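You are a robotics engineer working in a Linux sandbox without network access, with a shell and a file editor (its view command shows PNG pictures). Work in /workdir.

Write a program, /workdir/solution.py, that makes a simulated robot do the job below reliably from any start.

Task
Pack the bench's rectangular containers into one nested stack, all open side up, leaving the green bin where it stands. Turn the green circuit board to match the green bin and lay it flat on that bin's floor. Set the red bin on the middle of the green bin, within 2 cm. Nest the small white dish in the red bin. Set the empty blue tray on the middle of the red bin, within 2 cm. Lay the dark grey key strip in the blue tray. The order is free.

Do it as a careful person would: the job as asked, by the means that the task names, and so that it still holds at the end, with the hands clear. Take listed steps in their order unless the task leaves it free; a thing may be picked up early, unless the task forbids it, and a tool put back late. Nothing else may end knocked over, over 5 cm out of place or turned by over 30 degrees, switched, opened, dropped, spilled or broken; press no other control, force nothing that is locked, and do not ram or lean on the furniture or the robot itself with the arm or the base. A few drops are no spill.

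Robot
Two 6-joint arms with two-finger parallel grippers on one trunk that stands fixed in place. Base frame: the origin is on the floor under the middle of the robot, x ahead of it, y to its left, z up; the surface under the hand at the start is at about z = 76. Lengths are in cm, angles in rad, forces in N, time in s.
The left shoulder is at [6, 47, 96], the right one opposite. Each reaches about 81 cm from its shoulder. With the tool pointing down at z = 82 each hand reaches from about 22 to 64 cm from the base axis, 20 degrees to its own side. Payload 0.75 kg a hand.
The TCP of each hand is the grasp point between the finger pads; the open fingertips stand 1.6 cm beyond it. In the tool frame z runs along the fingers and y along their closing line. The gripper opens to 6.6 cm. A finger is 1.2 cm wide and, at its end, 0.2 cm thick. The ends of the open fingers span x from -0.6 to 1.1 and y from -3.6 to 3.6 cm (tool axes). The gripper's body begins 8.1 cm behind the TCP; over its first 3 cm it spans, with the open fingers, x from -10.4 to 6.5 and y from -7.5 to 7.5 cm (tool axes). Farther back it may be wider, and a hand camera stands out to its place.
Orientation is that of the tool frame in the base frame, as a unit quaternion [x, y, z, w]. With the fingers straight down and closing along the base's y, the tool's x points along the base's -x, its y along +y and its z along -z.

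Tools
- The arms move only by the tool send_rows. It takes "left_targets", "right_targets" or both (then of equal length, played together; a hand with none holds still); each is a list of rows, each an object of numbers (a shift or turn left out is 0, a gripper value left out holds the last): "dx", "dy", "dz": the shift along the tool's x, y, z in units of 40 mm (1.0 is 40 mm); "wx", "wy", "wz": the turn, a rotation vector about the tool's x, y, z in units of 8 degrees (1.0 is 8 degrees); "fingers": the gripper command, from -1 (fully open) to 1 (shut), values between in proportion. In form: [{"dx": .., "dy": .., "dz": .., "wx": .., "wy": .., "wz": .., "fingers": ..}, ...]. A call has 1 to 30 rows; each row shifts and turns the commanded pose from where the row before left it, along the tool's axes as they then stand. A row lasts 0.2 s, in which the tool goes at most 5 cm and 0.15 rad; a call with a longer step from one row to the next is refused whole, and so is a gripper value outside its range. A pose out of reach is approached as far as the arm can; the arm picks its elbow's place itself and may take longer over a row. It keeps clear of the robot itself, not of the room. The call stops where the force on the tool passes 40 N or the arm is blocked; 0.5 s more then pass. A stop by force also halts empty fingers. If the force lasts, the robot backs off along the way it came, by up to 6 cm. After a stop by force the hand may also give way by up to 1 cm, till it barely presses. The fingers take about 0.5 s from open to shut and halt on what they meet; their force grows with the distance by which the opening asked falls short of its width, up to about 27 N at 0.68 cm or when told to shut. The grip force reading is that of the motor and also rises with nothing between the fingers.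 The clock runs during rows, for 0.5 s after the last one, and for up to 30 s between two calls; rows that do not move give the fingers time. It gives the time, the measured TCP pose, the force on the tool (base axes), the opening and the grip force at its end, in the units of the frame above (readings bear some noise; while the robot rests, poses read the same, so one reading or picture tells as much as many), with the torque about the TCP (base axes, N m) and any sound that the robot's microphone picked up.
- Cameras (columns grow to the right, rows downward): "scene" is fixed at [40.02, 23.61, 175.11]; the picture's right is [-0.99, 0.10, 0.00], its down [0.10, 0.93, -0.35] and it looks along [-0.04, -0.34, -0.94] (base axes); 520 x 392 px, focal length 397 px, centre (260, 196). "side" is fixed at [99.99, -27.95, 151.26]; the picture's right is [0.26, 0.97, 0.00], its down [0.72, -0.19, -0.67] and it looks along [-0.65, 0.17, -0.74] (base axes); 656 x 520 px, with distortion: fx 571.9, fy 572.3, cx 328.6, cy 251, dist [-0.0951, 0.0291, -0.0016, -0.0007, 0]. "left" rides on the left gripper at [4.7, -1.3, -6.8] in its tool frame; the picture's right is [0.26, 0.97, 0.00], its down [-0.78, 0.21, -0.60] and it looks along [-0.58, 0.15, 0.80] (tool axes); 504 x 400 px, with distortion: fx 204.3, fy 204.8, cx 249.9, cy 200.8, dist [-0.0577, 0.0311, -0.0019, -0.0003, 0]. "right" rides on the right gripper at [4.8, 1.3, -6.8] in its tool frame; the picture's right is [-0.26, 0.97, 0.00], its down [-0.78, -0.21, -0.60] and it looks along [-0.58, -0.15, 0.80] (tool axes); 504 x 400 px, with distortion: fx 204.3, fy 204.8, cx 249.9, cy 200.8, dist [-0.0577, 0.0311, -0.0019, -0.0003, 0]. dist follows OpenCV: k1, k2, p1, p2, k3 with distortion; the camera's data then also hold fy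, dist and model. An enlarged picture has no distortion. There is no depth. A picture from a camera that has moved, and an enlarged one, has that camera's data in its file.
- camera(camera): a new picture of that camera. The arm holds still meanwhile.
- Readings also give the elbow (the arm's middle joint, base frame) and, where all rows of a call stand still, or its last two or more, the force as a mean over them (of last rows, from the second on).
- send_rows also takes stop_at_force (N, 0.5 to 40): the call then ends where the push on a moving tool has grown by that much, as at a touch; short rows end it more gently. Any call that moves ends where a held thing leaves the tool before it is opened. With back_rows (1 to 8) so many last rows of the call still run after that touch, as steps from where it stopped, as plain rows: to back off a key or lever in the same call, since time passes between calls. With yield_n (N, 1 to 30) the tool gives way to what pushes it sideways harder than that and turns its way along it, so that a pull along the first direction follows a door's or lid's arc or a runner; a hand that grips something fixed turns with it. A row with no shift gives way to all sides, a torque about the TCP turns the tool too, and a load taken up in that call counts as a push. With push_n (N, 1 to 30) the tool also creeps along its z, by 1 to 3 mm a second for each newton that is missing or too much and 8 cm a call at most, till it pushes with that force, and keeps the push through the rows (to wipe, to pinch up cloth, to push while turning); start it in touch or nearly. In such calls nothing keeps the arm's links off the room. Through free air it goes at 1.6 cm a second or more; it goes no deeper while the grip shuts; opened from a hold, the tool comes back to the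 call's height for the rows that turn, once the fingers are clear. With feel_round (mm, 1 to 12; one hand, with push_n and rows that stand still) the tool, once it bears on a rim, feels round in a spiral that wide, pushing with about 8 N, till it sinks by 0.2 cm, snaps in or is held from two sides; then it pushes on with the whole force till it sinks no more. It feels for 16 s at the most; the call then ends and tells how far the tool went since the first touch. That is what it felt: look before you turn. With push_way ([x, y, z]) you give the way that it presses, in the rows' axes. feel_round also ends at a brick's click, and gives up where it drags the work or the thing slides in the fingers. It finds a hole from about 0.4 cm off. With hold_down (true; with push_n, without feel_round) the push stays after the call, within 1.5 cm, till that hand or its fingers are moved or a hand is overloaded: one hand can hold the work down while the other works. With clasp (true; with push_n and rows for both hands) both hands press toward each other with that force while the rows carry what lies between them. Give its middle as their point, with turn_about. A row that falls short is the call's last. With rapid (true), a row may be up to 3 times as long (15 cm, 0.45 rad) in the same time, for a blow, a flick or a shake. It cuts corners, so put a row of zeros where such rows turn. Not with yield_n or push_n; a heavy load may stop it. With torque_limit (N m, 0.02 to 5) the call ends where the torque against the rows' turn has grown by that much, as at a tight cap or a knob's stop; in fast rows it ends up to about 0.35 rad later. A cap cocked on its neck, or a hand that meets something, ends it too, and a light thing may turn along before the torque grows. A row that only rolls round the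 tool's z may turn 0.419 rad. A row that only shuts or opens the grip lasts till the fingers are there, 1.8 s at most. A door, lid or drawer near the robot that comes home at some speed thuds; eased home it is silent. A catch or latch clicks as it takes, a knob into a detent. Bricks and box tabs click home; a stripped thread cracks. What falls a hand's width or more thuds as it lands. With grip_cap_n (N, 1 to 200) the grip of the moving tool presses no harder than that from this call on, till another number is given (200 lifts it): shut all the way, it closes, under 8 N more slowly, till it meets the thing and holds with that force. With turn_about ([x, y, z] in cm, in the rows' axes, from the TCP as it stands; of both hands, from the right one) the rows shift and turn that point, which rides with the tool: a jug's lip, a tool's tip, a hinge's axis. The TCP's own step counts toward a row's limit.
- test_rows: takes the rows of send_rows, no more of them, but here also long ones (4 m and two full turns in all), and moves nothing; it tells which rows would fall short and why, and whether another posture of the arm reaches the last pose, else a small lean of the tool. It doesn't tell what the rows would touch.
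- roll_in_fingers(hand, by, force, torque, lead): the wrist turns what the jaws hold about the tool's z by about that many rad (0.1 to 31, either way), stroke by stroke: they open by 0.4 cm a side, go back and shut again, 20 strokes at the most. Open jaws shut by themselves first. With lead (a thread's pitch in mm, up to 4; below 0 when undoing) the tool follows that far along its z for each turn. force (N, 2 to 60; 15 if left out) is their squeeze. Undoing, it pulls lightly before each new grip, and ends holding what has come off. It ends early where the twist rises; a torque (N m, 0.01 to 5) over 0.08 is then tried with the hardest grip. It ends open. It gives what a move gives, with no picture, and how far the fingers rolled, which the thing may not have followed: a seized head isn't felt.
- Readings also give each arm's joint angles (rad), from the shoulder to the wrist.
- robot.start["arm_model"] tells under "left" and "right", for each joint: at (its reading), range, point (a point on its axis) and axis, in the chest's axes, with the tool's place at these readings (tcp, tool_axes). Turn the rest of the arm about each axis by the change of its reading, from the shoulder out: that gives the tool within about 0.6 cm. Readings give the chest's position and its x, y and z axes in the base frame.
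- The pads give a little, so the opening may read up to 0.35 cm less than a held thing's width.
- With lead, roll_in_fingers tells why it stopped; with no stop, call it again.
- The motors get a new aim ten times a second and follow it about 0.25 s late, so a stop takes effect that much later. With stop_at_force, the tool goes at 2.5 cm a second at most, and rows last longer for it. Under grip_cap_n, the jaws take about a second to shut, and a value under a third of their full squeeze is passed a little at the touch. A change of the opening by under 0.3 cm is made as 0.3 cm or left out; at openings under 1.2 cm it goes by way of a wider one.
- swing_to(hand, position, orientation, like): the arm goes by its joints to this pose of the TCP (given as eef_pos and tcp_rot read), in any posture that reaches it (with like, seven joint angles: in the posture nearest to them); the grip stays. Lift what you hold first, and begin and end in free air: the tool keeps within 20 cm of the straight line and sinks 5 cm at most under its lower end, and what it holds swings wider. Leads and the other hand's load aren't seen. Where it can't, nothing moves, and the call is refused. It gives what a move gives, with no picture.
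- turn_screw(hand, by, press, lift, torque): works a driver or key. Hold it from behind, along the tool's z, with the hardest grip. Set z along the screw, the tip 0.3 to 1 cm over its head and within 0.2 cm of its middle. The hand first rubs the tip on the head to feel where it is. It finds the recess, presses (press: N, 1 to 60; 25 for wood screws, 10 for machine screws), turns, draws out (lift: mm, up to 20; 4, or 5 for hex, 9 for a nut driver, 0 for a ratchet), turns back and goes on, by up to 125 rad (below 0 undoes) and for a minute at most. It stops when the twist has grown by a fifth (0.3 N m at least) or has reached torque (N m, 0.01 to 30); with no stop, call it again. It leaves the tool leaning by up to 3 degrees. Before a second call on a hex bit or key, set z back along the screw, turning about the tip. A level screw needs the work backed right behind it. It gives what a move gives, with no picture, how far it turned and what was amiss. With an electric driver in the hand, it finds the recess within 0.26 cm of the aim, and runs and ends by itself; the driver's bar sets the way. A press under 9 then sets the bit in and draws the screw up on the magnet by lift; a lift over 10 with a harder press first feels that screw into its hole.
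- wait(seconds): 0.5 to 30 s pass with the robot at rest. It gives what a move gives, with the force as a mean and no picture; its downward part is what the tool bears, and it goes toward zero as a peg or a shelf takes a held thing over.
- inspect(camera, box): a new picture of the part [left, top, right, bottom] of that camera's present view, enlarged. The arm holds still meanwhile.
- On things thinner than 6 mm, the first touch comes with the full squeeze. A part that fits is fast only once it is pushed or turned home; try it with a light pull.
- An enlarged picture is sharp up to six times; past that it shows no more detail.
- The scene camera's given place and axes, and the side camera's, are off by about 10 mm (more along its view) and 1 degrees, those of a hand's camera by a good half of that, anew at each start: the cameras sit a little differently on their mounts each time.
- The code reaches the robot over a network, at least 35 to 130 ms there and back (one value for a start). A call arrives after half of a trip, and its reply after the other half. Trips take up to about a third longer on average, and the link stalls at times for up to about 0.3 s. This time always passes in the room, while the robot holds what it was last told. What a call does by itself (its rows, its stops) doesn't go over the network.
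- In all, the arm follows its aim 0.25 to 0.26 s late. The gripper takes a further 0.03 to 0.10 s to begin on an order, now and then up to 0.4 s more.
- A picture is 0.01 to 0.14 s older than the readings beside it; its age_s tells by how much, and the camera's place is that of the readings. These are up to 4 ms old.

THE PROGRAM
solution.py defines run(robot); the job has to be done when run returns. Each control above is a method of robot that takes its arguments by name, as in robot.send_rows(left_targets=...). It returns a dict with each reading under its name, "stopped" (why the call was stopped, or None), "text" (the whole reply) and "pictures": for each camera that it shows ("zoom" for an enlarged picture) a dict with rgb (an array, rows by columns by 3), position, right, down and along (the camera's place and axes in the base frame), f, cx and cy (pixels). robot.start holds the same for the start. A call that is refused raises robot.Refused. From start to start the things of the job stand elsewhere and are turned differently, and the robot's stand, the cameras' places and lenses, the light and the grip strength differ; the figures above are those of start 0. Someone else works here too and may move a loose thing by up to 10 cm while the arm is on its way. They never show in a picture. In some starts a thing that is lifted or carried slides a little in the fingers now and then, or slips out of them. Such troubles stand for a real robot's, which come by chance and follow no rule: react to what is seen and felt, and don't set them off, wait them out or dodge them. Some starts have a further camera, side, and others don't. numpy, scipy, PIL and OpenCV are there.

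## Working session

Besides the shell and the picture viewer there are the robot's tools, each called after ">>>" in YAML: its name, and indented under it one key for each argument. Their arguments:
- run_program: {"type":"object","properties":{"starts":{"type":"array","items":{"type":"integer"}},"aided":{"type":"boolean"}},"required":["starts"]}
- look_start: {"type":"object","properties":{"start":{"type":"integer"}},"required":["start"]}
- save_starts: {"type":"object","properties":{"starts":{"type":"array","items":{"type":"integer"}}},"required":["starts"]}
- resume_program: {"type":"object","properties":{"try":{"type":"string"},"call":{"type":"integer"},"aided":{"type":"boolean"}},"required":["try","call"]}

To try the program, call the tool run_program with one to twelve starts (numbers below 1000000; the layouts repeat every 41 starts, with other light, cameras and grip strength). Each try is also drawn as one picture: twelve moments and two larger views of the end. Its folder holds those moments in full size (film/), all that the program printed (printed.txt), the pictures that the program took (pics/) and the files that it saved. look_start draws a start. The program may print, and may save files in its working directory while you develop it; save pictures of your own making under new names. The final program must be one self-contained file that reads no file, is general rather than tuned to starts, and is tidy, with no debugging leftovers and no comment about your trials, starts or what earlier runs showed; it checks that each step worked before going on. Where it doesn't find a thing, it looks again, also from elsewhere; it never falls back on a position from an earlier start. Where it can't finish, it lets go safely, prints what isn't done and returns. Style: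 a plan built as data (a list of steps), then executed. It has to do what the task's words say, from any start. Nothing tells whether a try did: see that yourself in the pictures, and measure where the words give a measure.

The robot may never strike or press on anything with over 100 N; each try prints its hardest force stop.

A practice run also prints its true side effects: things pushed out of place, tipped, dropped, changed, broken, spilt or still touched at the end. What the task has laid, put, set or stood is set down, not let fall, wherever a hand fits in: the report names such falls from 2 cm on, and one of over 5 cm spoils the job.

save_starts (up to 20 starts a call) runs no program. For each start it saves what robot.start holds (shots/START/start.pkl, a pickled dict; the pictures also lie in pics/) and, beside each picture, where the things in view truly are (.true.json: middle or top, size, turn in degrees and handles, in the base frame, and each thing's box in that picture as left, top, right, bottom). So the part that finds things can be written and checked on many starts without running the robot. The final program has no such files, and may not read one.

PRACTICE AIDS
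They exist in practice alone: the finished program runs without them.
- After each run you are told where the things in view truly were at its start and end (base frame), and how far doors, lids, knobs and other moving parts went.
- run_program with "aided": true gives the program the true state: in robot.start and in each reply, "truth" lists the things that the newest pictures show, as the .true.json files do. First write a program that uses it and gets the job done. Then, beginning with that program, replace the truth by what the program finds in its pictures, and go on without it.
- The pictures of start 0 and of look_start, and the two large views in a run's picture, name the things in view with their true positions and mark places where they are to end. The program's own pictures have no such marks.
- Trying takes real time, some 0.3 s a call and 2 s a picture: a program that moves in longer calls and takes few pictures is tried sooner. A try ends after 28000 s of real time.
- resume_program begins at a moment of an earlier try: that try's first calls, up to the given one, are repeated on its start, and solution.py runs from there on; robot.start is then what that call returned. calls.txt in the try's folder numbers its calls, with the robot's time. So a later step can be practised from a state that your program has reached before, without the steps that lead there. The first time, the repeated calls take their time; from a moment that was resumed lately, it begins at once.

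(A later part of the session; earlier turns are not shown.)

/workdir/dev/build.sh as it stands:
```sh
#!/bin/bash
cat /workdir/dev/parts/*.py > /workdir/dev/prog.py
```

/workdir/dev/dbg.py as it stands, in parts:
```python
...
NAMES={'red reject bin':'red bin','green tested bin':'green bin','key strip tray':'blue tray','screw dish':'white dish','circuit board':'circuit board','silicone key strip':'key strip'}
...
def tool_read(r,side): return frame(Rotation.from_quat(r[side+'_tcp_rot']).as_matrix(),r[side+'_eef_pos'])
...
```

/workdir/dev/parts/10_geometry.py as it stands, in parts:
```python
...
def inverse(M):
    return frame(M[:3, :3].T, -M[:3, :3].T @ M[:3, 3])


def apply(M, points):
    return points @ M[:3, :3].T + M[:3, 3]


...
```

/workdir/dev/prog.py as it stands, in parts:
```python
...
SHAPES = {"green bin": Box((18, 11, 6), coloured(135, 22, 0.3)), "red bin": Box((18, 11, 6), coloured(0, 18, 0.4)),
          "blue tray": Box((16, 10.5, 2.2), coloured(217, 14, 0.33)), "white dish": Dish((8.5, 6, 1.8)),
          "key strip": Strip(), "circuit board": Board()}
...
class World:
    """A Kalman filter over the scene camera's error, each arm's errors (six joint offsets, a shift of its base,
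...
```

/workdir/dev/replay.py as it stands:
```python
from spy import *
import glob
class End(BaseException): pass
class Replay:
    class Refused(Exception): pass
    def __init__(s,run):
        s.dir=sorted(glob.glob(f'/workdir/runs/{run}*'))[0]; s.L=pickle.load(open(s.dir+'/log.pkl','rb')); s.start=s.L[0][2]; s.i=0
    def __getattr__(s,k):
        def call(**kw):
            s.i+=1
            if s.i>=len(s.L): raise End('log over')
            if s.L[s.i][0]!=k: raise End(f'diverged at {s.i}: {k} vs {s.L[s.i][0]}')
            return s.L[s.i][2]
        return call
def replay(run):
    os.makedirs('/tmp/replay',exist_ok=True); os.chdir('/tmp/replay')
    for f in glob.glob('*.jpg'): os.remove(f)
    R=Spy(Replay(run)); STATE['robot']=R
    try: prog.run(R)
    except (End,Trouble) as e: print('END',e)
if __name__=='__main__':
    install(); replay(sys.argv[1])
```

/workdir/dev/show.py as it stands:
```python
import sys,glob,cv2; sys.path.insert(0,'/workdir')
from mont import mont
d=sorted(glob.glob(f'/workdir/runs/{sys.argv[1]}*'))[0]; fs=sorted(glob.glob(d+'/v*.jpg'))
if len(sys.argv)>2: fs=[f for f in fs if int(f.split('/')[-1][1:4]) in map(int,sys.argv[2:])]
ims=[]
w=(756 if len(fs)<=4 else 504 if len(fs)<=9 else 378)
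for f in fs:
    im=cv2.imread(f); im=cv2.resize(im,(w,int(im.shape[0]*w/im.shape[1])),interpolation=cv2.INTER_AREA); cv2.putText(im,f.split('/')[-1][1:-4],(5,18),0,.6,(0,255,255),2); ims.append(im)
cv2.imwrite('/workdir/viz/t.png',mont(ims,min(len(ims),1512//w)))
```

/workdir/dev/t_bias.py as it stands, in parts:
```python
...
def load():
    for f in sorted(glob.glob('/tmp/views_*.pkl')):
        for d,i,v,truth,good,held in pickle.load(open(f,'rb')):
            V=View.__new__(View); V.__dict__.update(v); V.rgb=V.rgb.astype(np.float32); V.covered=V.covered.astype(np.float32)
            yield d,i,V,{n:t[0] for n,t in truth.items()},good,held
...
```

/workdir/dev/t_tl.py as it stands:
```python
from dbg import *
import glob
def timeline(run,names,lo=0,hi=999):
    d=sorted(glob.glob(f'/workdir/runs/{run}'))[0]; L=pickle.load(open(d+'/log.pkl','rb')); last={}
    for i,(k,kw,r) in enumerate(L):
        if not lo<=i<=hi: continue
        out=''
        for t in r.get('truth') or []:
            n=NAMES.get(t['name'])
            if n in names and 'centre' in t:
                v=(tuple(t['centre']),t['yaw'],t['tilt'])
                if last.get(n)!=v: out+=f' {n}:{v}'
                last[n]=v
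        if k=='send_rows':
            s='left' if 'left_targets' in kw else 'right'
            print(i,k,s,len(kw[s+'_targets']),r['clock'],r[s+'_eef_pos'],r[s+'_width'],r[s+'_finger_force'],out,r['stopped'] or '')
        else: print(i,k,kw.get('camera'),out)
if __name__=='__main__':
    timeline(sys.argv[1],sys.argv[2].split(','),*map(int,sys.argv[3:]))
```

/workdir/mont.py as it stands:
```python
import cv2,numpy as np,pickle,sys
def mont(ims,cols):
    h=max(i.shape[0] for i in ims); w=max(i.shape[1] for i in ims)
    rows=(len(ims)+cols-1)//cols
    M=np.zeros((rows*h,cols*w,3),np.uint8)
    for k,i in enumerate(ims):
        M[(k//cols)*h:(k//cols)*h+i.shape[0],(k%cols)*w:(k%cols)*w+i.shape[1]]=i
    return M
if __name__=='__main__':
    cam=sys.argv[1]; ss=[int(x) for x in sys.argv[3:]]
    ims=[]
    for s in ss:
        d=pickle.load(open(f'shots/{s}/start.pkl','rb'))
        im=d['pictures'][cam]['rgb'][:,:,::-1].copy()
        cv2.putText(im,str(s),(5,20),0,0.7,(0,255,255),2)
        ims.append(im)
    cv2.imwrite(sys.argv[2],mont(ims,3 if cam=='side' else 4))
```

```bash
cd /workdir; grep "^\[18[0-7]\]\|^\[19[7-9]\]\|^\[20[0-3]\]\|^\[25\|^\[26" runs/013_start18/debug.txt | cut -c1-400 | head -24; python dev/show.py 013_start18 95 104 180 181 183 184 200 201 255
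```

```text
[25] left: circu v0.7 s0.61 m0 d0.06 | key v0.4 s0.45 m0 d0.04
[26] scene: blue v0.2 s0.70 m0 d0.05 | green v0.1 s0.55 m0 d0.01 | key v0.7 s0.85 m0 d0.00
[180] right: white v0.5 s0.45 m0 d0.12
[181] scene: red v0.8 s0.54 m5 d0.50 | white v0.6 s0.64 m2 d0.14 | green v0.3 s0.85 m0 d0.00 | circu v0.2 s0.70 m0 d0.00
[183] right: white v0.5 s0.49 m0 d0.01
[184] scene: red v0.8 s0.60 m2 d0.28 | blue v0.7 s0.65 m0 d0.02 | green v0.5 s0.15 m0 d0.00 | <green 2r 1s M0.35 p0.04 v0.6 @55.9,-11.1,76.0 t0, M0.32 p0.03 v0.8 @55.6,-10.6,78.2 t0> | <green 7r 2s M0.62 p0.43 v0.4 @55.5,-22.7,77.8 t26, M0.40 p0.21 v0.6 @56.8,-21.9,79.7 t22> | RELOCATED green by [-0.39 -1.26  1.74 -0.44  0.13  0.  ] | white v0.6 s0.66 m0 d0.06 | key v1.0 s0.52 m0 d0.01
[186] right: white v0.5 s0.57 m1 d0.38
[187] scene: red v0.9 s0.83 m1 d0.43 | white v0.7 s0.66 m1 d0.15 | green v0.3 s0.55 m2 d1.60 | circu v0.0 s0.00 m1 d0.95
[199] right: red v0.5 s0.82 m0 d0.12 | white v0.8 s0.78 m0 d0.02
[201] scene: green v1.0 s0.48 m1 d0.13 | red v1.0 s0.72 m0 d0.11 | blue v1.0 s0.70 m0 d0.01 | white v1.0 s0.37 m0 d0.02 | circu v1.0 s0.10 m0 d0.01 | key v1.0 s0.67 m0 d0.01
[202] scene: green v1.0 s0.48 m0 d0.05 | red v0.5 s0.51 m0 d0.03 | circu v1.0 s0.10 m0 d0.05 | <circu 8r 5s M0.77 p0.18 v0.5 @53.4,-34.6,76.5 t0, M0.76 p0.24 v1.0 @56.0,-19.7,83.2 t26> | <circu 7r 4s M0.69 p0.10 v0.7 @56.4,-28.1,80.6 t23, M0.65 p0.06 v0.9 @54.1,-27.2,81.6 t22> | blue v0.4 s0.76 m0 d0.01 | white v0.5 s0.64 m0 d0.03 | key v0.6 s0.52 m0 d0.00
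[202] scene: <circu 8r 7s M0.79 p0.13 v0.8 @63.9,-35.6,75.5 t0, M0.77 p0.13 v0.3 @56.4,-29.2,75.5 t0>
[203] scene: <circu 4r 2s M0.79 p0.10 v0.9 @63.3,-33.1,76.0 t0, M0.73 p0.06 v1.0 @63.5,-35.4,76.0 t0> | <circu 7r 3s M0.66 p0.11 v0.8 @63.2,-32.6,77.3 t25, M0.66 p0.11 v0.9 @63.2,-34.3,77.2 t4>
[254] scene: green v1.0 s0.46 m0 d0.02 | red v1.0 s0.73 m0 d0.01 | blue v1.0 s0.71 m0 d0.01 | white v1.0 s0.34 m0 d0.01 | key v1.0 s0.66 m0 d0.00
[254] scene: <circu 8r 7s M0.78 p0.13 v0.4 @56.5,-29.5,75.5 t0, M0.77 p0.12 v0.8 @63.9,-35.5,75.5 t0>
[255] scene: <circu 6r 3s M0.78 p0.12 v0.3 @56.6,-29.1,76.0 t0, M0.74 p0.06 v0.8 @56.2,-27.7,80.6 t26> | <circu 7r 3s M0.65 p0.09 v0.4 @57.1,-29.0,76.8 t22, M0.64 p0.08 v0.5 @56.9,-29.1,77.7 t23>
[256] scene: <circu 6r 3s M0.76 p0.07 v0.8 @63.5,-32.6,76.0 t0, M0.72 p0.06 v0.9 @63.7,-34.8,76.0 t0> | <circu 7r 3s M0.67 p0.09 v0.8 @63.2,-31.8,78.5 t4, M0.66 p0.10 v0.8 @63.3,-32.3,78.3 t22>
[257] scene: <circu 6r 3s M0.74 p0.09 v0.4 @55.2,-29.0,76.0 t0, M0.73 p0.05 v0.9 @56.0,-27.6,80.5 t26> | <circu 7r 3s M0.67 p0.09 v0.7 @55.7,-28.2,79.8 t26, M0.66 p0.06 v0.9 @53.0,-27.0,82.4 t19>
[258] scene: <circu 8r 4s M0.73 p0.09 v0.3 @54.7,-28.7,76.0 t0, M0.73 p0.05 v0.9 @56.1,-27.6,80.6 t26> | <circu 7r 4s M0.73 p0.11 v0.9 @56.3,-26.8,84.5 t28, M0.72 p0.10 v0.9 @56.4,-27.0,83.1 t19>
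[259] scene: green v1.0 s0.48 m0 d0.02 | red v1.0 s0.73 m0 d0.01 | blue v1.0 s0.71 m0 d0.01 | white v1.0 s0.35 m0 d0.01 | key v1.0 s0.67 m0 d0.00
[259] scene: <circu 8r 7s M0.80 p0.14 v0.8 @64.0,-35.6,75.5 t0, M0.76 p0.10 v0.9 @52.3,-26.8,80.8 t26>
[260] scene: <circu 4r 2s M0.77 p0.08 v0.8 @63.4,-32.6,76.0 t0, M0.76 p0.09 v0.9 @63.2,-34.8,76.0 t0> | <circu 7r 3s M0.67 p0.10 v0.8 @63.2,-32.0,78.4 t5, M0.66 p0.11 v0.8 @63.3,-32.5,77.6 t22>
[261] scene: <circu 6r 3s M0.76 p0.11 v0.4 @55.5,-29.0,76.0 t0, M0.73 p0.06 v0.9 @56.2,-27.7,80.6 t26> | <circu 7r 3s M0.68 p0.09 v0.7 @55.5,-28.1,80.1 t27, M0.65 p0.07 v0.9 @53.0,-27.2,81.9 t22>
[262] scene: <circu 6r 3s M0.77 p0.10 v0.3 @56.4,-29.0,76.0 t0, M0.73 p0.06 v0.9 @56.0,-27.6,80.6 t26> | <circu 7r 3s M0.65 p0.09 v0.5 @56.0,-28.8,76.9 t23, M0.64 p0.07 v0.5 @57.0,-28.8,77.3 t23>
```

View /workdir/viz/t.png

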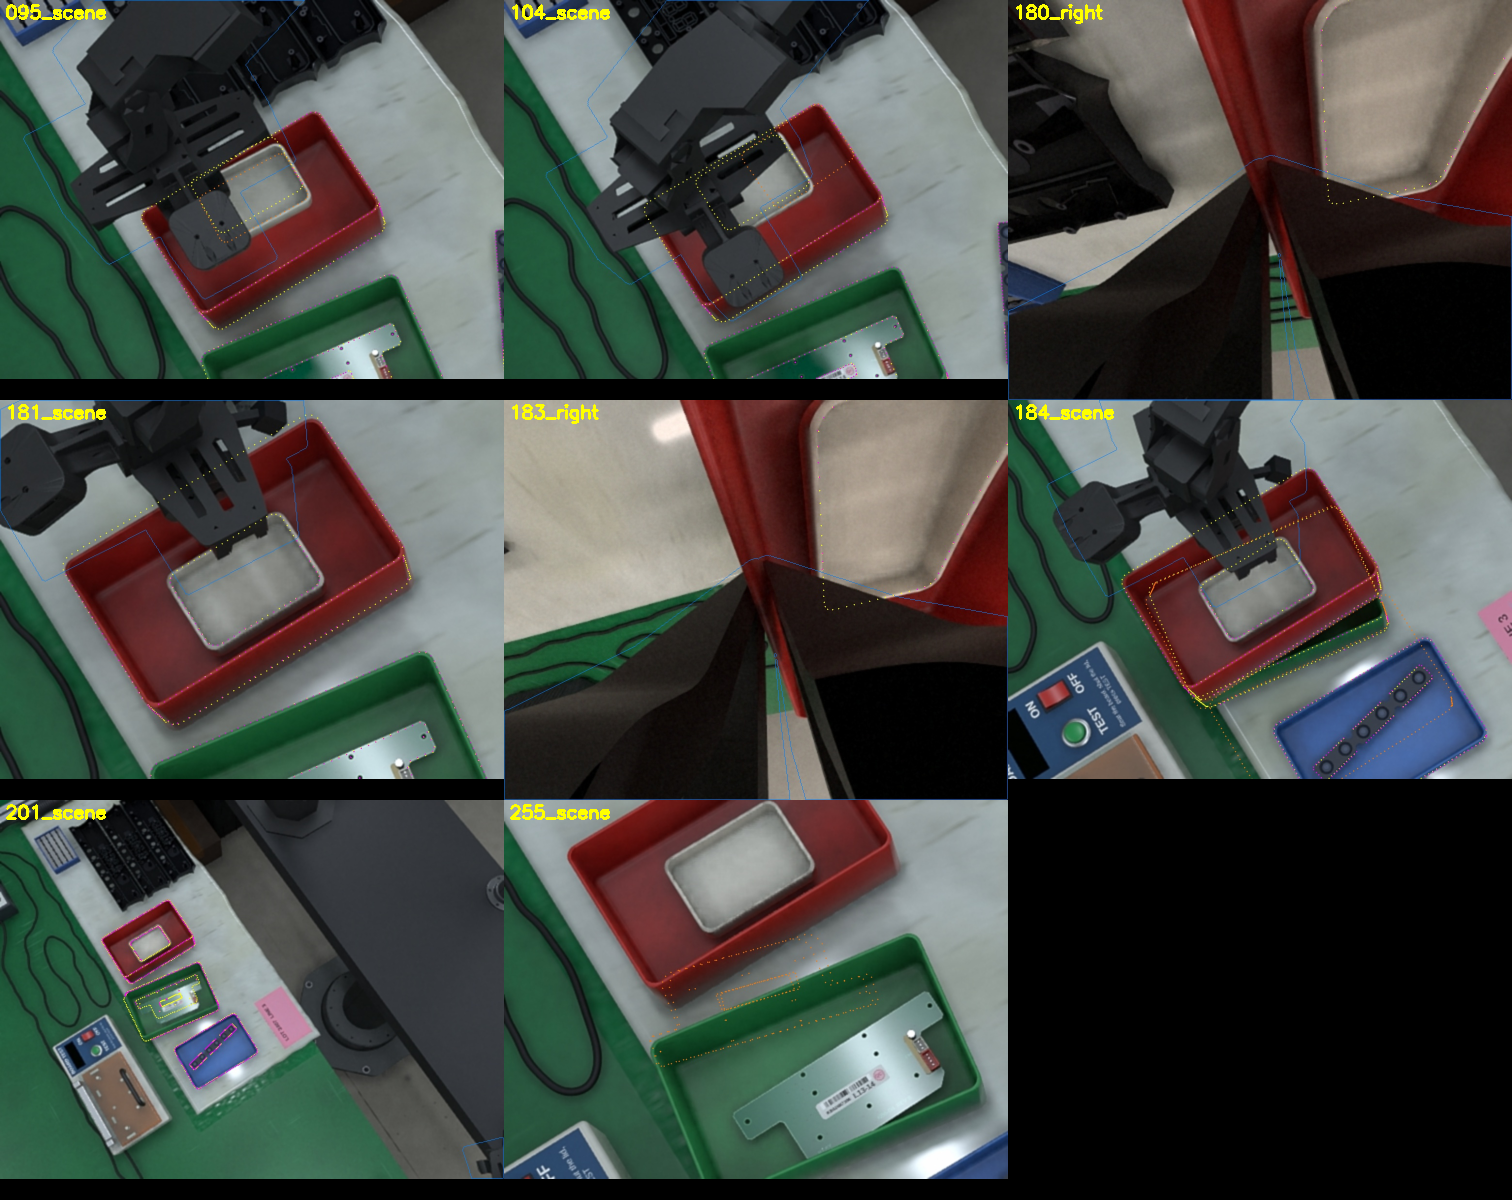

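```bash
cd /workdir/dev; ./build.sh; cat > t_snap.py <<'EOF'
"""Exact replay that stores the world's state before each take_in."""
from replay import *
os.makedirs('/tmp/snaps',exist_ok=True)
ti=prog.World.take_in; cal=prog.World.calibrate
for run in sys.argv[1:]:
    R=Replay(run); S=[]; quiet=[False]
    def take_in(w,view,watch=()):
        if not quiet[0]: S.append((R.i,view.camera,dict(copy.deepcopy(w).__dict__),list(watch)))
        return ti(w,view,watch)
    def calibrate(w,*a):
        quiet[0]=True; cal(w,*a); quiet[0]=False
    prog.World.take_in=take_in; prog.World.calibrate=calibrate
    out=sys.stdout; sys.stdout=open(os.devnull,'w')
    try: prog.run(R); end='ok'
    except End as e: end=str(e)
    sys.stdout=out; print(run,len(S),end,flush=True)
    pickle.dump(S,open(f'/tmp/snaps/{os.path.basename(R.dir)}.pkl','wb'))
EOF
export OMP_NUM_THREADS=1 OPENBLAS_NUM_THREADS=1
(python t_snap.py 013_start6 013_start8 013_start12 013_start13 013_start15 013_start19 > /tmp/s1.txt 2>&1 & python t_snap.py 013_start18 013_start16 013_start17 013_start20 > /tmp/s2.txt 2>&1; wait); cat /tmp/s1.txt /tmp/s2.txt
```

```text
Still running in the background as job /tmp/bash_jobs.1000/77e148f4134d (pid 4683).
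```

```bash
cd /workdir; awk '/^plan the red/{f=1} f' runs/013_start16/debug.txt | sed 's/np.float64//g' | cut -c1-300 | head -16; cd dev;  python t_tl.py 013_start16 "green bin,red bin,white dish" 128 160 | cut -c1-250
```

```text
plan the red bin on the green bin 0.0 right False (0, 0) [ 0.  0. -1.]
[126] right: red v0.5 s0.79 m1 d0.16 | white v0.9 s0.66 m0 d0.04
[128] right: white v0.7 s0.79 m0 d0.02 | red v0.3 s0.83 m0 d0.03
   at [-0.08 -0.05 -0.21]
   gripped 0.2 [-0.09 -0.1  -0.11]
[133] right: white v0.6 s0.78 m0 d0.03
[134] scene: red v0.8 s0.70 m0 d0.10 | white v0.7 s0.64 m0 d0.02 | green v0.2 s0.85 m0 d0.00 | circu v0.4 s0.79 m0 d0.00
   held [ 0.09 -0.04  0.16 -0.    0.01  0.  ] 0.2 [None, (0.698726932212726)]
[136] right: white v0.5 s0.76 m21 d1.32
[137] scene: red v0.8 s0.27 m16 d1.06 | <red 5r 1s M0.86 p0.40 v0.8 @53.3,-27.8,84.0 t15, M0.81 p0.35 v0.8 @53.9,-27.8,83.7 t6> | green v0.4 s0.30 m0 d0.00 | <green 2r 1s M0.36 p0.04 v0.6 @54.2,-26.5,76.0 t0, M0.21 p0.01 v0.7 @54.3,-15.7,78.2 t0> | white v0.6 s0.28 m2 d0.16 | blue v0.3 s0.82 m0 d0.0
   held [-0.05  1.   -0.32  0.15 -0.01 -0.03] 0.2 [None, 0.0]
[139] right: white v0.5 s0.81 m0 d0.08 | green v0.2 s0.00 m0 d0.00 | <green 2r 1s > | <green 7r 2s >
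[140] scene: red v0.9 s0.28 m12 d0.87 | <red 5r 1s M0.65 p0.31 v0.9 @52.7,-28.1,86.6 t31, M0.55 p0.06 v0.9 @54.8,-26.8,85.1 t4> | white v1.0 s0.07 m0 d0.06 | green v0.6 s0.30 m0 d0.01 | <green 2r 1s M0.42 p0.04 v0.6 @54.2,-26.5,76.0 t0, M0.16 p0.00 v0.4 @55.1,-9.4,78.2 t0> | blue v0.3 s0.82 m0 d0.00
   held [ 0.04  0.39 -0.78  0.2  -0.01 -0.  ] 0.2 [None, (0.28233755268106664)]
[143] right: white v0.5 s0.81 m0 d0.07 | green v0.2 s0.00 m0 d0.00 | <green 2r 1s > | <green 7r 2s >
[144] scene: red v0.9 s0.33 m2 d0.23 | <red 5r 1s M0.63 p0.08 v0.9 @54.6,-25.9,83.9 t5, M0.58 p0.05 v0.9 @53.7,-25.5,84.7 t9> | white v1.0 s0.06 m1 d0.08 | green v0.5 s0.17 m0 d0.01 | <green 2r 1s M0.56 p0.23 v0.5 @54.4,-27.4,75.9 t0, M0.32 p0.00 v0.6 @53.6,-20.8,76.0 t0> | <green 7r 2s M0.40 p0.20 
128 camera right  red bin:((56.9, -44.5, 79.0), -90.0, 0) green bin:((54.6, -27.9, 79.0), 100.0, 0) white dish:((57.2, -44.5, 77.3), 0.0, 0)
129 send_rows right 2 244.3 [57.22, -49.74, 84.63] 2.17 0.0  
130 send_rows right 2 245.3 [57.27, -50.04, 84.66] 2.17 0.0  
131 send_rows right 7 247.3 [57.38, -49.85, 80.98] 2.17 0.0  
132 send_rows right 3 248.7 [57.42, -49.76, 80.91] 0.2 32.6  white dish:((57.2, -44.6, 77.3), 0.0, 0) 
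133 camera right 
134 inspect scene 
135 send_rows right 18 253.5 [55.02, -33.15, 89.17] 0.2 32.9  red bin:((54.4, -28.1, 86.6), -89.0, 1) white dish:((54.7, -26.2, 84.9), 4.0, 1) 
136 camera right 
137 inspect scene 
138 send_rows right 4 257.0 [55.28, -34.57, 89.04] 0.2 33.2  red bin:((54.8, -29.1, 87.4), -90.0, 8) white dish:((55.2, -26.9, 86.0), 2.0, 8) 
139 camera right  red bin:((54.9, -29.1, 87.4), -90.0, 8)
140 inspect scene  red bin:((54.8, -29.1, 87.5), -90.0, 8) white dish:((55.2, -26.9, 86.1), 2.0, 8)
141 send_rows right 3 263.3 [55.23, -34.16, 89.24] 0.2 33.3  red bin:((54.7, -28.6, 88.0), -89.0, 11) white dish:((55.1, -26.3, 86.7), 3.0, 11) 
142 send_rows right 5 264.9 [55.36, -34.11, 87.13] 0.2 33.1  red bin:((54.8, -28.5, 86.0), -89.0, 12) green bin:((54.6, -27.9, 79.0), 101.0, 0) white dish:((55.2, -26.2, 84.8), 3.0, 12) 
143 camera right 
144 inspect scene  red bin:((54.8, -28.5, 86.1), -89.0, 12)
145 send_rows right 6 274.1 [55.79, -33.89, 87.17] 0.2 33.3  red bin:((55.2, -28.4, 86.1), -88.0, 13) green bin:((54.7, -27.9, 79.0), 101.0, 0) white dish:((55.5, -26.0, 84.9), 4.0, 13) stopped in row 6 (right hand): the force on the tool passed its 
146 send_rows right 13 277.5 [56.77, -51.24, 86.85] 0.2 32.9  red bin:((56.3, -45.5, 85.7), -90.0, 11) white dish:((56.5, -43.2, 84.3), 3.0, 11) 
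147 camera right  red bin:((56.2, -45.5, 85.7), -90.0, 11)
148 inspect scene 
149 send_rows right 3 280.1 [57.38, -50.74, 86.82] 0.2 32.8  red bin:((57.0, -45.1, 85.2), -90.0, 8) white dish:((57.4, -42.9, 83.8), 2.0, 8) 
150 send_rows right 7 282.1 [57.49, -50.6, 81.6] 0.2 33.3  red bin:((57.2, -45.0, 80.0), -90.0, 8) white dish:((57.6, -42.8, 78.6), 2.0, 8) 
151 camera right 
152 inspect scene  white dish:((57.6, -42.8, 78.5), 2.0, 8)
153 send_rows right 5 284.9 [57.57, -50.79, 81.17] 0.2 33.3  red bin:((57.2, -45.1, 79.9), -90.0, 10) white dish:((57.6, -42.8, 78.6), 2.0, 10) 
154 send_rows right 2 285.9 [57.53, -50.8, 81.28] 0.2 33.2  
155 send_rows right 3 287.3 [57.5, -50.81, 81.29] 1.33 0.2  red bin:((57.2, -44.8, 79.0), -90.0, 0) white dish:((57.6, -42.9, 77.3), 2.0, 0) 
156 send_rows right 8 289.5 [57.24, -50.83, 88.86] 1.3 0.1  red bin:((57.2, -44.9, 79.0), -90.0, 0) 
157 send_rows right 3 291.1 [57.28, -50.83, 88.94] 6.58 0.1  
158 camera right 
159 send_rows right 16 295.6 [28.48, -59.48, 107.54] 6.58 0.1  
160 camera scene 
```

```bash
cd /workdir/dev; cat > t_slide.py <<'EOF'
"""True place of the gripped thing in the read tool frame, over time."""
from dbg import *
import glob
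for run in sys.argv[1:]:
  for d in sorted(glob.glob(f'/workdir/runs/{run}')):
    L=pickle.load(open(d+'/log.pkl','rb')); held=None; T={}; out=[]
    for i,(k,kw,r) in enumerate(L):
        for t in r.get('truth') or []:
            if t['name'] in NAMES and 'centre' in t: T[NAMES[t['name']]]=(np.array(t['centre']),t['tilt'],i)
        if k!='send_rows': continue
        s='left' if 'left_targets' in kw else 'right'; M=tool_read(r,s); f=kw[s+'_targets'][0].get('fingers')
        if f==1.0 and r[s+'_width']>0.08: held=s; base={n:apply(inverse(M),T[n][0]) for n in T}; name=None; seq=[]; z0={n:T[n][0][2] for n in T}; continue
        if held and (f is not None or r[s+'_width']<0.08):
            out.append(f"{name}: "+' '.join(seq)); held=None
        if held:
            name=name or max((n for n in z0 if T[n][0][2]-z0[n]>1),key=lambda n:SHAPES[n].size[0],default=None)
            if name and T[name][2]==i:
                e=apply(inverse(M),T[name][0])-base[name]; tag='%.1f,%.1f,%.1f/t%d'%(*e,T[name][1])
                if not seq or np.linalg.norm(e-last)>0.45: seq.append(f'[{i}]'+tag); last=e
    print(d.split('/')[-1],' | '.join(out))
EOF
python t_slide.py "013_*" "012_*"; cat /tmp/s1.txt /tmp/s2.txt
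```

```text
013_start12 circuit board: [22]0.1,-0.0,-0.0/t1 | circuit board: [53]0.1,-0.0,-0.1/t1 | white dish: [78]0.1,-0.2,0.0/t0 | key strip: [103]-0.3,-0.0,-0.0/t1 | red bin: [128]-0.0,0.1,-0.1/t1 | blue tray: [152]0.0,-0.0,-0.1/t1
013_start13 circuit board: [22]-0.1,-0.0,-0.1/t1 | circuit board: [52]0.2,0.5,-0.1/t1 [65]1.0,0.5,0.3/t20 [69]0.4,0.6,-0.1/t32 [70]0.1,0.2,0.3/t7 | circuit board: [96]-0.7,-0.3,0.1/t1 | white dish: [119]-0.1,-0.2,-0.2/t0 | key strip: [146]0.2,-0.7,-0.2/t21 | red bin: [174]0.1,0.3,-0.1/t1 | blue tray: [197]0.0,-0.3,-0.0/t0
013_start15 None:  | circuit board: [37]0.6,0.1,-0.4/t0 [38]0.4,-1.0,-0.1/t1 | circuit board: [67]0.0,-0.6,-0.1/t1 | white dish: [91]-0.1,0.1,0.0/t2 | key strip: [117]-0.0,-0.7,0.1/t1 | red bin: [143]-0.2,-0.3,0.2/t1 | blue tray: [167]-0.1,-0.1,0.1/t1
013_start16 circuit board: [22]-0.2,0.6,0.5/t10 | circuit board: [53]0.3,0.8,0.6/t1 | white dish: [80]-0.2,0.2,-0.1/t1 [83]-0.2,0.1,0.8/t2 | key strip: [107]0.8,-0.8,0.7/t5 | red bin: [135]0.1,-0.2,0.7/t1 [146]-0.1,0.2,0.3/t11 | red bin: [172]0.1,-0.3,0.0/t1 | blue tray: [195]-0.2,0.0,0.1/t2
013_start17 circuit board: [22]0.1,-0.0,-0.2/t0 | circuit board: [63]-0.2,0.8,-0.5/t1 | white dish: [88]0.0,-0.2,0.0/t1 | key strip: [112]-0.7,0.8,0.2/t1 | red bin: [139]0.3,-0.2,0.0/t1 | blue tray: [163]-0.3,0.2,0.2/t2
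013_start18 circuit board: [24]0.4,0.6,-0.1/t1 | None:  | circuit board: [68]0.1,-0.4,0.1/t3 [69]-0.3,-0.1,0.3/t3 | white dish: [93]0.1,0.0,1.1/t4 | white dish: [133]-0.0,0.1,-0.1/t1 | key strip: [156]-0.1,-0.2,0.1/t0 | red bin: [182]-0.0,-0.1,-0.0/t2 [185]0.1,0.0,0.5/t2 | None: 
013_start19 circuit board: [24]0.2,0.2,-0.3/t1 | circuit board: [53]-0.0,-0.2,0.1/t1 | white dish: [77]0.1,-0.0,0.1/t0 | key strip: [101]-0.1,-0.2,-0.1/t0 | red bin: [126]-0.0,-0.1,-0.0/t1 | blue tray: [148]-0.0,-0.1,0.1/t2
013_start20 None:  | circuit board: [39]0.2,-0.4,-0.1/t0 | circuit board: [66]-0.4,-0.1,0.3/t3 | white dish: [90]0.0,0.2,0.1/t1 | key strip: [114]-0.3,0.2,-0.2/t1 [123]-0.7,0.0,-0.2/t2 | key strip: [146]0.6,0.3,0.1/t16 | red bin: [180]0.3,0.1,0.5/t1 | blue tray: [206]0.3,-0.1,0.1/t1
013_start6 circuit board: [32]0.5,0.3,0.1/t1 [33]0.7,-0.7,0.6/t1 | circuit board: [62]-0.2,-0.3,0.2/t7 | white dish: [93]-0.0,-0.1,0.1/t1 | key strip: [117]0.2,-0.4,-0.2/t1 | red bin: [144]0.1,0.1,0.0/t2 | blue tray: [169]0.1,0.0,0.4/t7
013_start8 circuit board: [25]-0.1,0.2,-0.3/t1 | circuit board: [56]0.1,0.0,0.2/t1 | white dish: [80]0.1,0.1,0.1/t1 | key strip: [104]-0.3,-0.1,-0.2/t5 | red bin: [144]-0.0,-0.1,0.0/t1 | blue tray: [168]0.1,-0.0,0.1/t1
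012_start10 white dish: [23]-0.1,-0.3,-0.2/t1 | key strip: [47]-0.2,-0.3,-0.2/t1 | circuit board: [86]-0.3,-0.3,-0.1/t0 | circuit board: [114]-0.4,-0.7,-0.2/t1 | key strip: [139]-0.6,0.7,-0.4/t1 | red bin: [166]0.1,0.2,0.0/t1 | blue tray: [192]0.2,-0.1,0.0/t0
012_start11 circuit board: [22]0.1,-0.1,-0.2/t1 | circuit board: [51]0.3,-0.4,0.0/t1 | white dish: [78]-0.1,-0.2,0.2/t0 | key strip: [104]0.1,0.1,-0.2/t0 | red bin: [129]0.0,0.2,-0.0/t0 | blue tray: [153]0.3,-0.1,0.1/t2
012_start22 circuit board: [22]0.5,0.5,0.7/t0 | circuit board: [52]0.2,0.1,0.8/t4 | white dish: [77]0.2,-0.1,0.1/t1 | key strip: [102]-0.1,0.7,0.9/t4 [115]0.2,0.3,1.0/t3 | red bin: [135]0.5,0.3,0.8/t3 | white dish: [162]-0.1,0.1,-0.0/t1 | blue tray: [190]0.2,0.1,0.3/t3 | key strip: [217]0.0,0.2,-0.0/t2
012_start29 circuit board: [36]-0.2,-0.0,0.2/t0 | white dish: [61]0.1,-0.1,-0.0/t1 | key strip: [86]0.0,-0.1,-0.1/t0 | key strip: [111]0.0,-0.3,-0.5/t1 | red bin: [138]-0.3,-0.2,0.1/t2 | blue tray: [166]0.1,-0.2,-0.1/t2
012_start7 circuit board: [31]0.4,-0.3,-0.6/t1 | circuit board: [61]-0.2,-0.2,0.2/t1 | white dish: [87]-0.1,-0.1,-0.0/t0 | key strip: [114]-0.1,0.4,-0.6/t2 | red bin: [141]-0.1,0.0,0.9/t1 | blue tray: [167]0.0,0.0,-0.5/t1
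012_start9 circuit board: [65]-0.3,0.2,0.3/t1 | circuit board: [93]-0.2,-0.3,0.4/t0 | white dish: [117]0.3,-0.0,-0.0/t1 | key strip: [141]-0.2,0.1,0.1/t1 | red bin: [168]-0.1,-0.1,0.1/t1 | blue tray: [193]0.1,-0.2,0.0/t2
013_start6 69 ok
013_start8 68 ok
013_start12 64 ok
013_start13 85 ok
013_start15 68 ok
013_start19 62 ok
013_start18 98 ok
013_start16 83 ok
013_start17 64 ok
```

```bash
cd /workdir; awk '/^plan the circ/{n++} n==2' runs/013_start13/debug.txt | sed 's/np.float64//g' | sed -E 's/ \| (blue|red|key|white) v[^|]*//g' | cut -c1-330 | sed -n 6,24p; echo; awk '/^plan the key/{n++} n==1' runs/013_start20/debug.txt | sed 's/np.float64//g' | cut -c1-330 | head -14; echo; grep -B2 -A3 "^While" runs/013_start6/debug.txt runs/013_start17/debug.txt -h | cut -c1-330; cat /tmp/s2.txt | tail -1; cd dev; python t_tl.py 013_start6 "circuit board" 10 30 | grep circ;  python t_tl.py 013_start17 "circuit board" 35 60 | grep circ
```

```text
[50] right: circu v0.6 s0.64 m0 d0.12
[51] scene: blue v0.4 s0.69 m0 d0.01 | green v0.3 s0.60 m0 d0.01
   held [-0.09 -0.03  0.11  0.    0.01  0.  ] 0.57 [(0.6358760001450245), None]
[53] right: green v0.4 s0.26 m1 d0.11 | <green 4r 1s M0.57 p0.32 v0.4 @50.4,-22.8,76.7 t1, M0.40 p0.16 v0.4 @47.6,-22.3,76.4 t1> | <green 7r 2s M0.69 p0.55 v0.4 @50.7,-23.4,76.6 t10, M0.61 p0.43 v0.5 @52.1,-23.5,76.2 t24> | RELOCATED green by [ 0.87 -0.18  0.56 -0.06  0.16  0.01] | circu v0.6 s0.70 m0 d0.02
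[54] scene: green v0.7 s0.06 m2 d0.10 | <green 4r 1s M0.50 p0.13 v0.8 @46.0,-28.3,76.0 t0, M0.46 p0.05 v0.7 @50.1,-22.5,76.0 t0> | <green 7r 2s M0.76 p0.47 v0.7 @51.1,-21.8,82.4 t18, M0.64 p0.37 v0.7 @50.4,-23.1,77.4 t11> | RELOCATED green by [ 0.4   1.56  5.81 -0.19 -0.34  0.05]| circu v0.6 s0.55 m0 d0.10| key v0.6 s0.61 m0 d0.
   held [-0.12 -0.01  0.16 -0.01  0.02  0.  ] 0.57 [(0.6961793531700338), (0.5480274059168411)]
[56] right: green v0.5 s0.09 m3 d1.11 | <green 3r 1s M0.64 p0.23 v0.7 @52.4,-23.2,76.3 t0, M0.60 p0.19 v0.7 @50.0,-23.2,76.1 t0> | <green 7r 2s M0.50 p0.27 v0.6 @51.8,-21.4,81.1 t26, M0.48 p0.25 v0.6 @52.0,-24.6,79.8 t8> | circu v0.6 s0.68 m0 d0.02
[57] scene: blue v0.7 s0.68 m0 d0.01 | green v0.4 s0.54 m0 d0.23| key v0.9 s0.57 m0 d0.01 | circu v0.2 s0.50 m1 d0.12 | <circu 5r 1s M0.39 p0.17 v0.6 @48.5,-18.6,89.8 t38, M0.36 p0.17 v0.6 @49.0,-16.6,94.2 t22>
   held [-0.15 -0.01  0.17 -0.01 -0.    0.  ] 0.57 [(0.6823406608970427), (0.5026288608342814)]
[60] right: circu v0.6 s0.77 m0 d0.05 | green v0.2 s0.07 m0 d0.35 | <green 3r 1s M0.78 p0.53 v0.3 @50.9,-23.5,76.3 t1, M0.29 p0.03 v0.4 @53.8,-24.8,76.0 t0> | RELOCATED green by [-0.25 -1.68 -6.41  0.24  0.2  -0.  ]
[61] scene: blue v0.6 s0.69 m0 d0.01 | green v0.4 s0.47 m23 d0.69 | <green 4r 1s M0.34 p0.06 v0.5 @46.8,-14.7,76.0 t0, M0.31 p0.05 v0.6 @47.0,-14.0,78.2 t0>| circu v0.2 s0.67 m2 d0.14
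   held [-0.08 -0.08  0.11  0.    0.02 -0.  ] 0.57 [(0.7660027848535969), (0.669664297897987)]
[63] right: green v0.5 s0.09 m0 d0.06 | <green 4r 1s M0.82 p0.52 v0.5 @51.0,-25.6,76.1 t2, M0.46 p0.14 v0.5 @52.8,-25.6,75.8 t0> | RELOCATED green by [ 0.79 -2.34 -0.16 -0.    0.06  0.01] | circu v0.7 s0.68 m1 d0.12
[64] scene: green v0.6 s0.01 m0 d0.09 | <green 4r 1s M0.69 p0.30 v0.8 @46.4,-26.5,76.0 t0, M0.50 p0.07 v0.8 @49.9,-22.4,76.0 t0> | <green 7r 2s M0.85 p0.53 v0.7 @49.7,-22.7,81.9 t24, M0.73 p0.41 v0.6 @50.9,-23.2,77.4 t19> | RELOCATED green by [-1.43  2.88  5.83 -0.36  0.15 -0.03]| circu v0.5 s0.71 m2 d0.15| white v0.3 s0.72 m0 d
   held [-0.01 -0.04  0.17  0.01  0.06  0.  ] 0.57 [(0.6788976389228744), (0.7142904927504082)]
[67] right: red v0.6 s0.00 m0 d0.06 | green v0.4 s0.02 m2 d0.49 | <green 4r 1s M1.04 p0.71 v0.4 @49.8,-22.8,76.2 t0, M0.50 p0.16 v0.6 @54.8,-32.6,76.0 t0> | RELOCATED green by [ 0.04 -0.09 -5.77  0.37 -0.18  0.03] | circu v0.7 s0.70 m0 d0.11| key v1.0 s0.31 m0 d0.03
[68] scene: red v0.6 s0.67 m0 d0.02| green v0.2 s0.20 m4 d0.36 | <green 4r 1s M0.58 p0.29 v0.5 @57.4,-23.0,76.0 t0, M0.30 p0.03 v0.6 @58.0,-25.9,76.0 t0> | <green 7r 2s M0.51 p0.37 v0.5 @57.1,-22.6,78.6 t13, M0.50 p0.33 v0.5 @56.3,-23.4,77.3 t19>
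   held [-0.05 -0.02  0.27  0.    0.08  0.  ] 0.57 [(0.6977889854047482), None]
While putting the circuit board in the green bin: the circuit board does not stay put in the fingers.

plan the key strip in the blue tray 9.2 right False (1, 0) [ 0.53  0.   -0.85]
[107] right: red v0.8 s0.52 m0 d0.09 | green v0.5 s0.62 m1 d0.06 | key v0.8 s0.83 m0 d0.00 | white v0.2 s0.00 m0 d0.00
[109] right: red v0.6 s0.48 m0 d0.02 | key v1.0 s0.86 m0 d0.02
   at [ 0.06  0.08 -0.03]
   gripped 1.5 [-0.03  0.08  0.03]
[112] right: red v0.2 s0.13 m0 d0.01 | key v0.6 s0.71 m0 d0.12
[113] scene: green v0.5 s0.80 m0 d0.01 | circu v0.5 s0.67 m0 d0.02 | key v0.2 s0.71 m0 d0.04
   held [ 0.09 -0.   -0.   -0.    0.   -0.  ] 1.5 [(0.7088420159545609), (0.7063091713989541)]
[115] right: blue v0.5 s0.61 m1 d0.11 | green v0.5 s0.42 m1 d0.04 | circu v0.2 s0.41 m0 d0.03 | key v0.6 s0.78 m0 d0.06
[116] scene: green v0.6 s0.69 m0 d0.01 | circu v0.9 s0.67 m0 d0.01 | blue v0.3 s0.27 m0 d0.02 | <blue 2r 1s M0.30 p0.00 v0.6 @58.0,-15.6,82.1 t0, M0.28 p0.00 v0.4 @63.6,-2.9,76.0 t0>
   held [ 0.11 -0.03  0.05 -0.   -0.    0.  ] 1.5 [(0.783223996541004), None]
[118] right: blue v0.3 s0.51 m0 d0.03 | <blue 2r 1s M0.87 p0.63 v0.3 @57.4,-0.0,76.0 t0, M0.84 p0.61 v0.3 @57.2,0.0,76.0 t0> | green v0.1 s0.60 m0 d0.03 | key v0.6 s0.64 m0 d0.07
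[119] scene: green v0.6 s0.69 m0 d0.01 | circu v0.9 s0.68 m0 d0.01 | blue v0.4 s0.26 m0 d0.02 | <blue 2r 1s M0.35 p0.00 v0.7 @63.9,0.0,76.0 t0, M0.31 p0.01 v0.5 @63.9,-2.9,76.0 t0> | <blue 7r 2s M0.87 p0.72 v0.3 @57.1,-0.2,77.9 t27, M0.50 p0.35 v0.3 @59.5,-2.4,75.5 t21> | RELOCATED blue by [ 0.04 -0.24  1.95  0.12  0.46  0.05]
   held [ 0.11  0.05  0.04 -0.02  0.   -0.01] 1.5 [(0.6406832175218469), None]

[15] left: green v0.8 s0.53 m1 d0.26 | red v0.7 s0.45 m1 d0.14 | blue v0.7 s0.52 m1 d0.11 | white v1.0 s0.17 m0 d0.15 | circu v1.0 s0.72 m3 d0.28 | key v1.0 s0.49 m0 d0.18
[17] left: circu v0.8 s0.03 m0 d0.01 | <circu 1r 1s M0.65 p0.21 v0.5 @45.5,11.2,75.4 t0, M0.63 p0.16 v0.6 @47.0,9.7,75.7 t0> | <circu 7r 4s M0.48 p0.22 v0.4 @45.5,12.9,76.6 t2, M0.44 p0.15 v0.8 @39.7,16.4,75.2 t31> | blue v0.4 s0.50 m1 d0.07 | green v0.4 s0.47 m1 d0.05 | white v0.7 s0.03 m3 d0.51 | red v0.4 s0.38 m2 d0.11 | key 
While putting the circuit board in the green bin: the circuit board is not seen where it was.
[22] scene: green v1.0 s0.46 m0 d0.03 | red v1.0 s0.77 m0 d0.02 | blue v1.0 s0.83 m0 d0.02 | white v1.0 s0.57 m0 d0.03 | key v1.0 s0.89 m0 d0.00
[22] scene: <circu 8r 7s M1.47 p0.46 v1.0 @45.4,10.9,75.5 t0, M0.98 p0.22 v0.8 @63.2,-38.5,75.5 t0>
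[23] scene: <circu 1r 0s M1.88 p0.83 v1.0 @45.4,10.9,75.6 t0, M1.02 p0.28 v1.0 @44.9,10.9,75.4 t0> | RELOCATED circu
--
[44] right: blue v0.6 s0.63 m2 d0.27 | circu v1.0 s0.77 m0 d0.06
[46] right: circu v0.8 s0.02 m0 d0.02 | <circu 3r 2s M0.50 p0.10 v0.6 @33.1,0.9,75.3 t0, M0.49 p0.12 v0.5 @39.9,4.8,75.8 t0> | <circu 7r 4s M0.64 p0.21 v0.5 @43.9,1.9,73.7 t28, M0.56 p0.14 v0.8 @33.9,-1.1,73.9 t27>
While putting the circuit board in the green bin: the circuit board is not seen where it was.
[52] scene: green v1.0 s0.73 m0 d0.02 | red v1.0 s0.72 m0 d0.01 | blue v1.0 s0.55 m0 d0.02 | white v1.0 s0.48 m0 d0.04 | key v1.0 s0.73 m0 d0.01
[52] scene: <circu 8r 7s M1.49 p0.49 v1.0 @42.7,7.5,75.5 t0, M0.97 p0.24 v0.7 @58.9,-46.7,75.5 t0>
[53] scene: <circu 1r 0s M1.88 p0.84 v1.0 @42.7,7.5,75.4 t0, M0.99 p0.25 v1.0 @42.3,7.8,75.4 t0> | RELOCATED circu
013_start17 64 ok
10 send_rows left 14 37.2 [44.45, 17.27, 101.59] 6.6 0.1  circuit board:((43.3, 19.6, 75.8), -10.0, 0) 
16 send_rows left 5 60.4 [48.01, 17.55, 78.59] 2.59 0.1  circuit board:((46.0, 11.5, 75.8), -27.0, 0) 
29 send_rows left 3 97.7 [50.47, 9.05, 77.27] 0.6 23.5  circuit board:((45.9, 11.5, 75.9), -27.0, 1) 
35 send_rows left 3 92.2 [38.6, 1.45, 85.66] 6.6 0.0  circuit board:((37.6, 6.6, 75.8), -74.0, 0) 
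45 send_rows right 5 117.8 [38.14, 2.4, 79.19] 2.61 0.1  circuit board:((42.6, 6.8, 75.8), -63.0, 0) 
60 send_rows right 3 157.1 [44.0, 2.98, 77.68] 0.59 33.0  circuit board:((42.7, 6.7, 75.9), -62.0, 0) 
```

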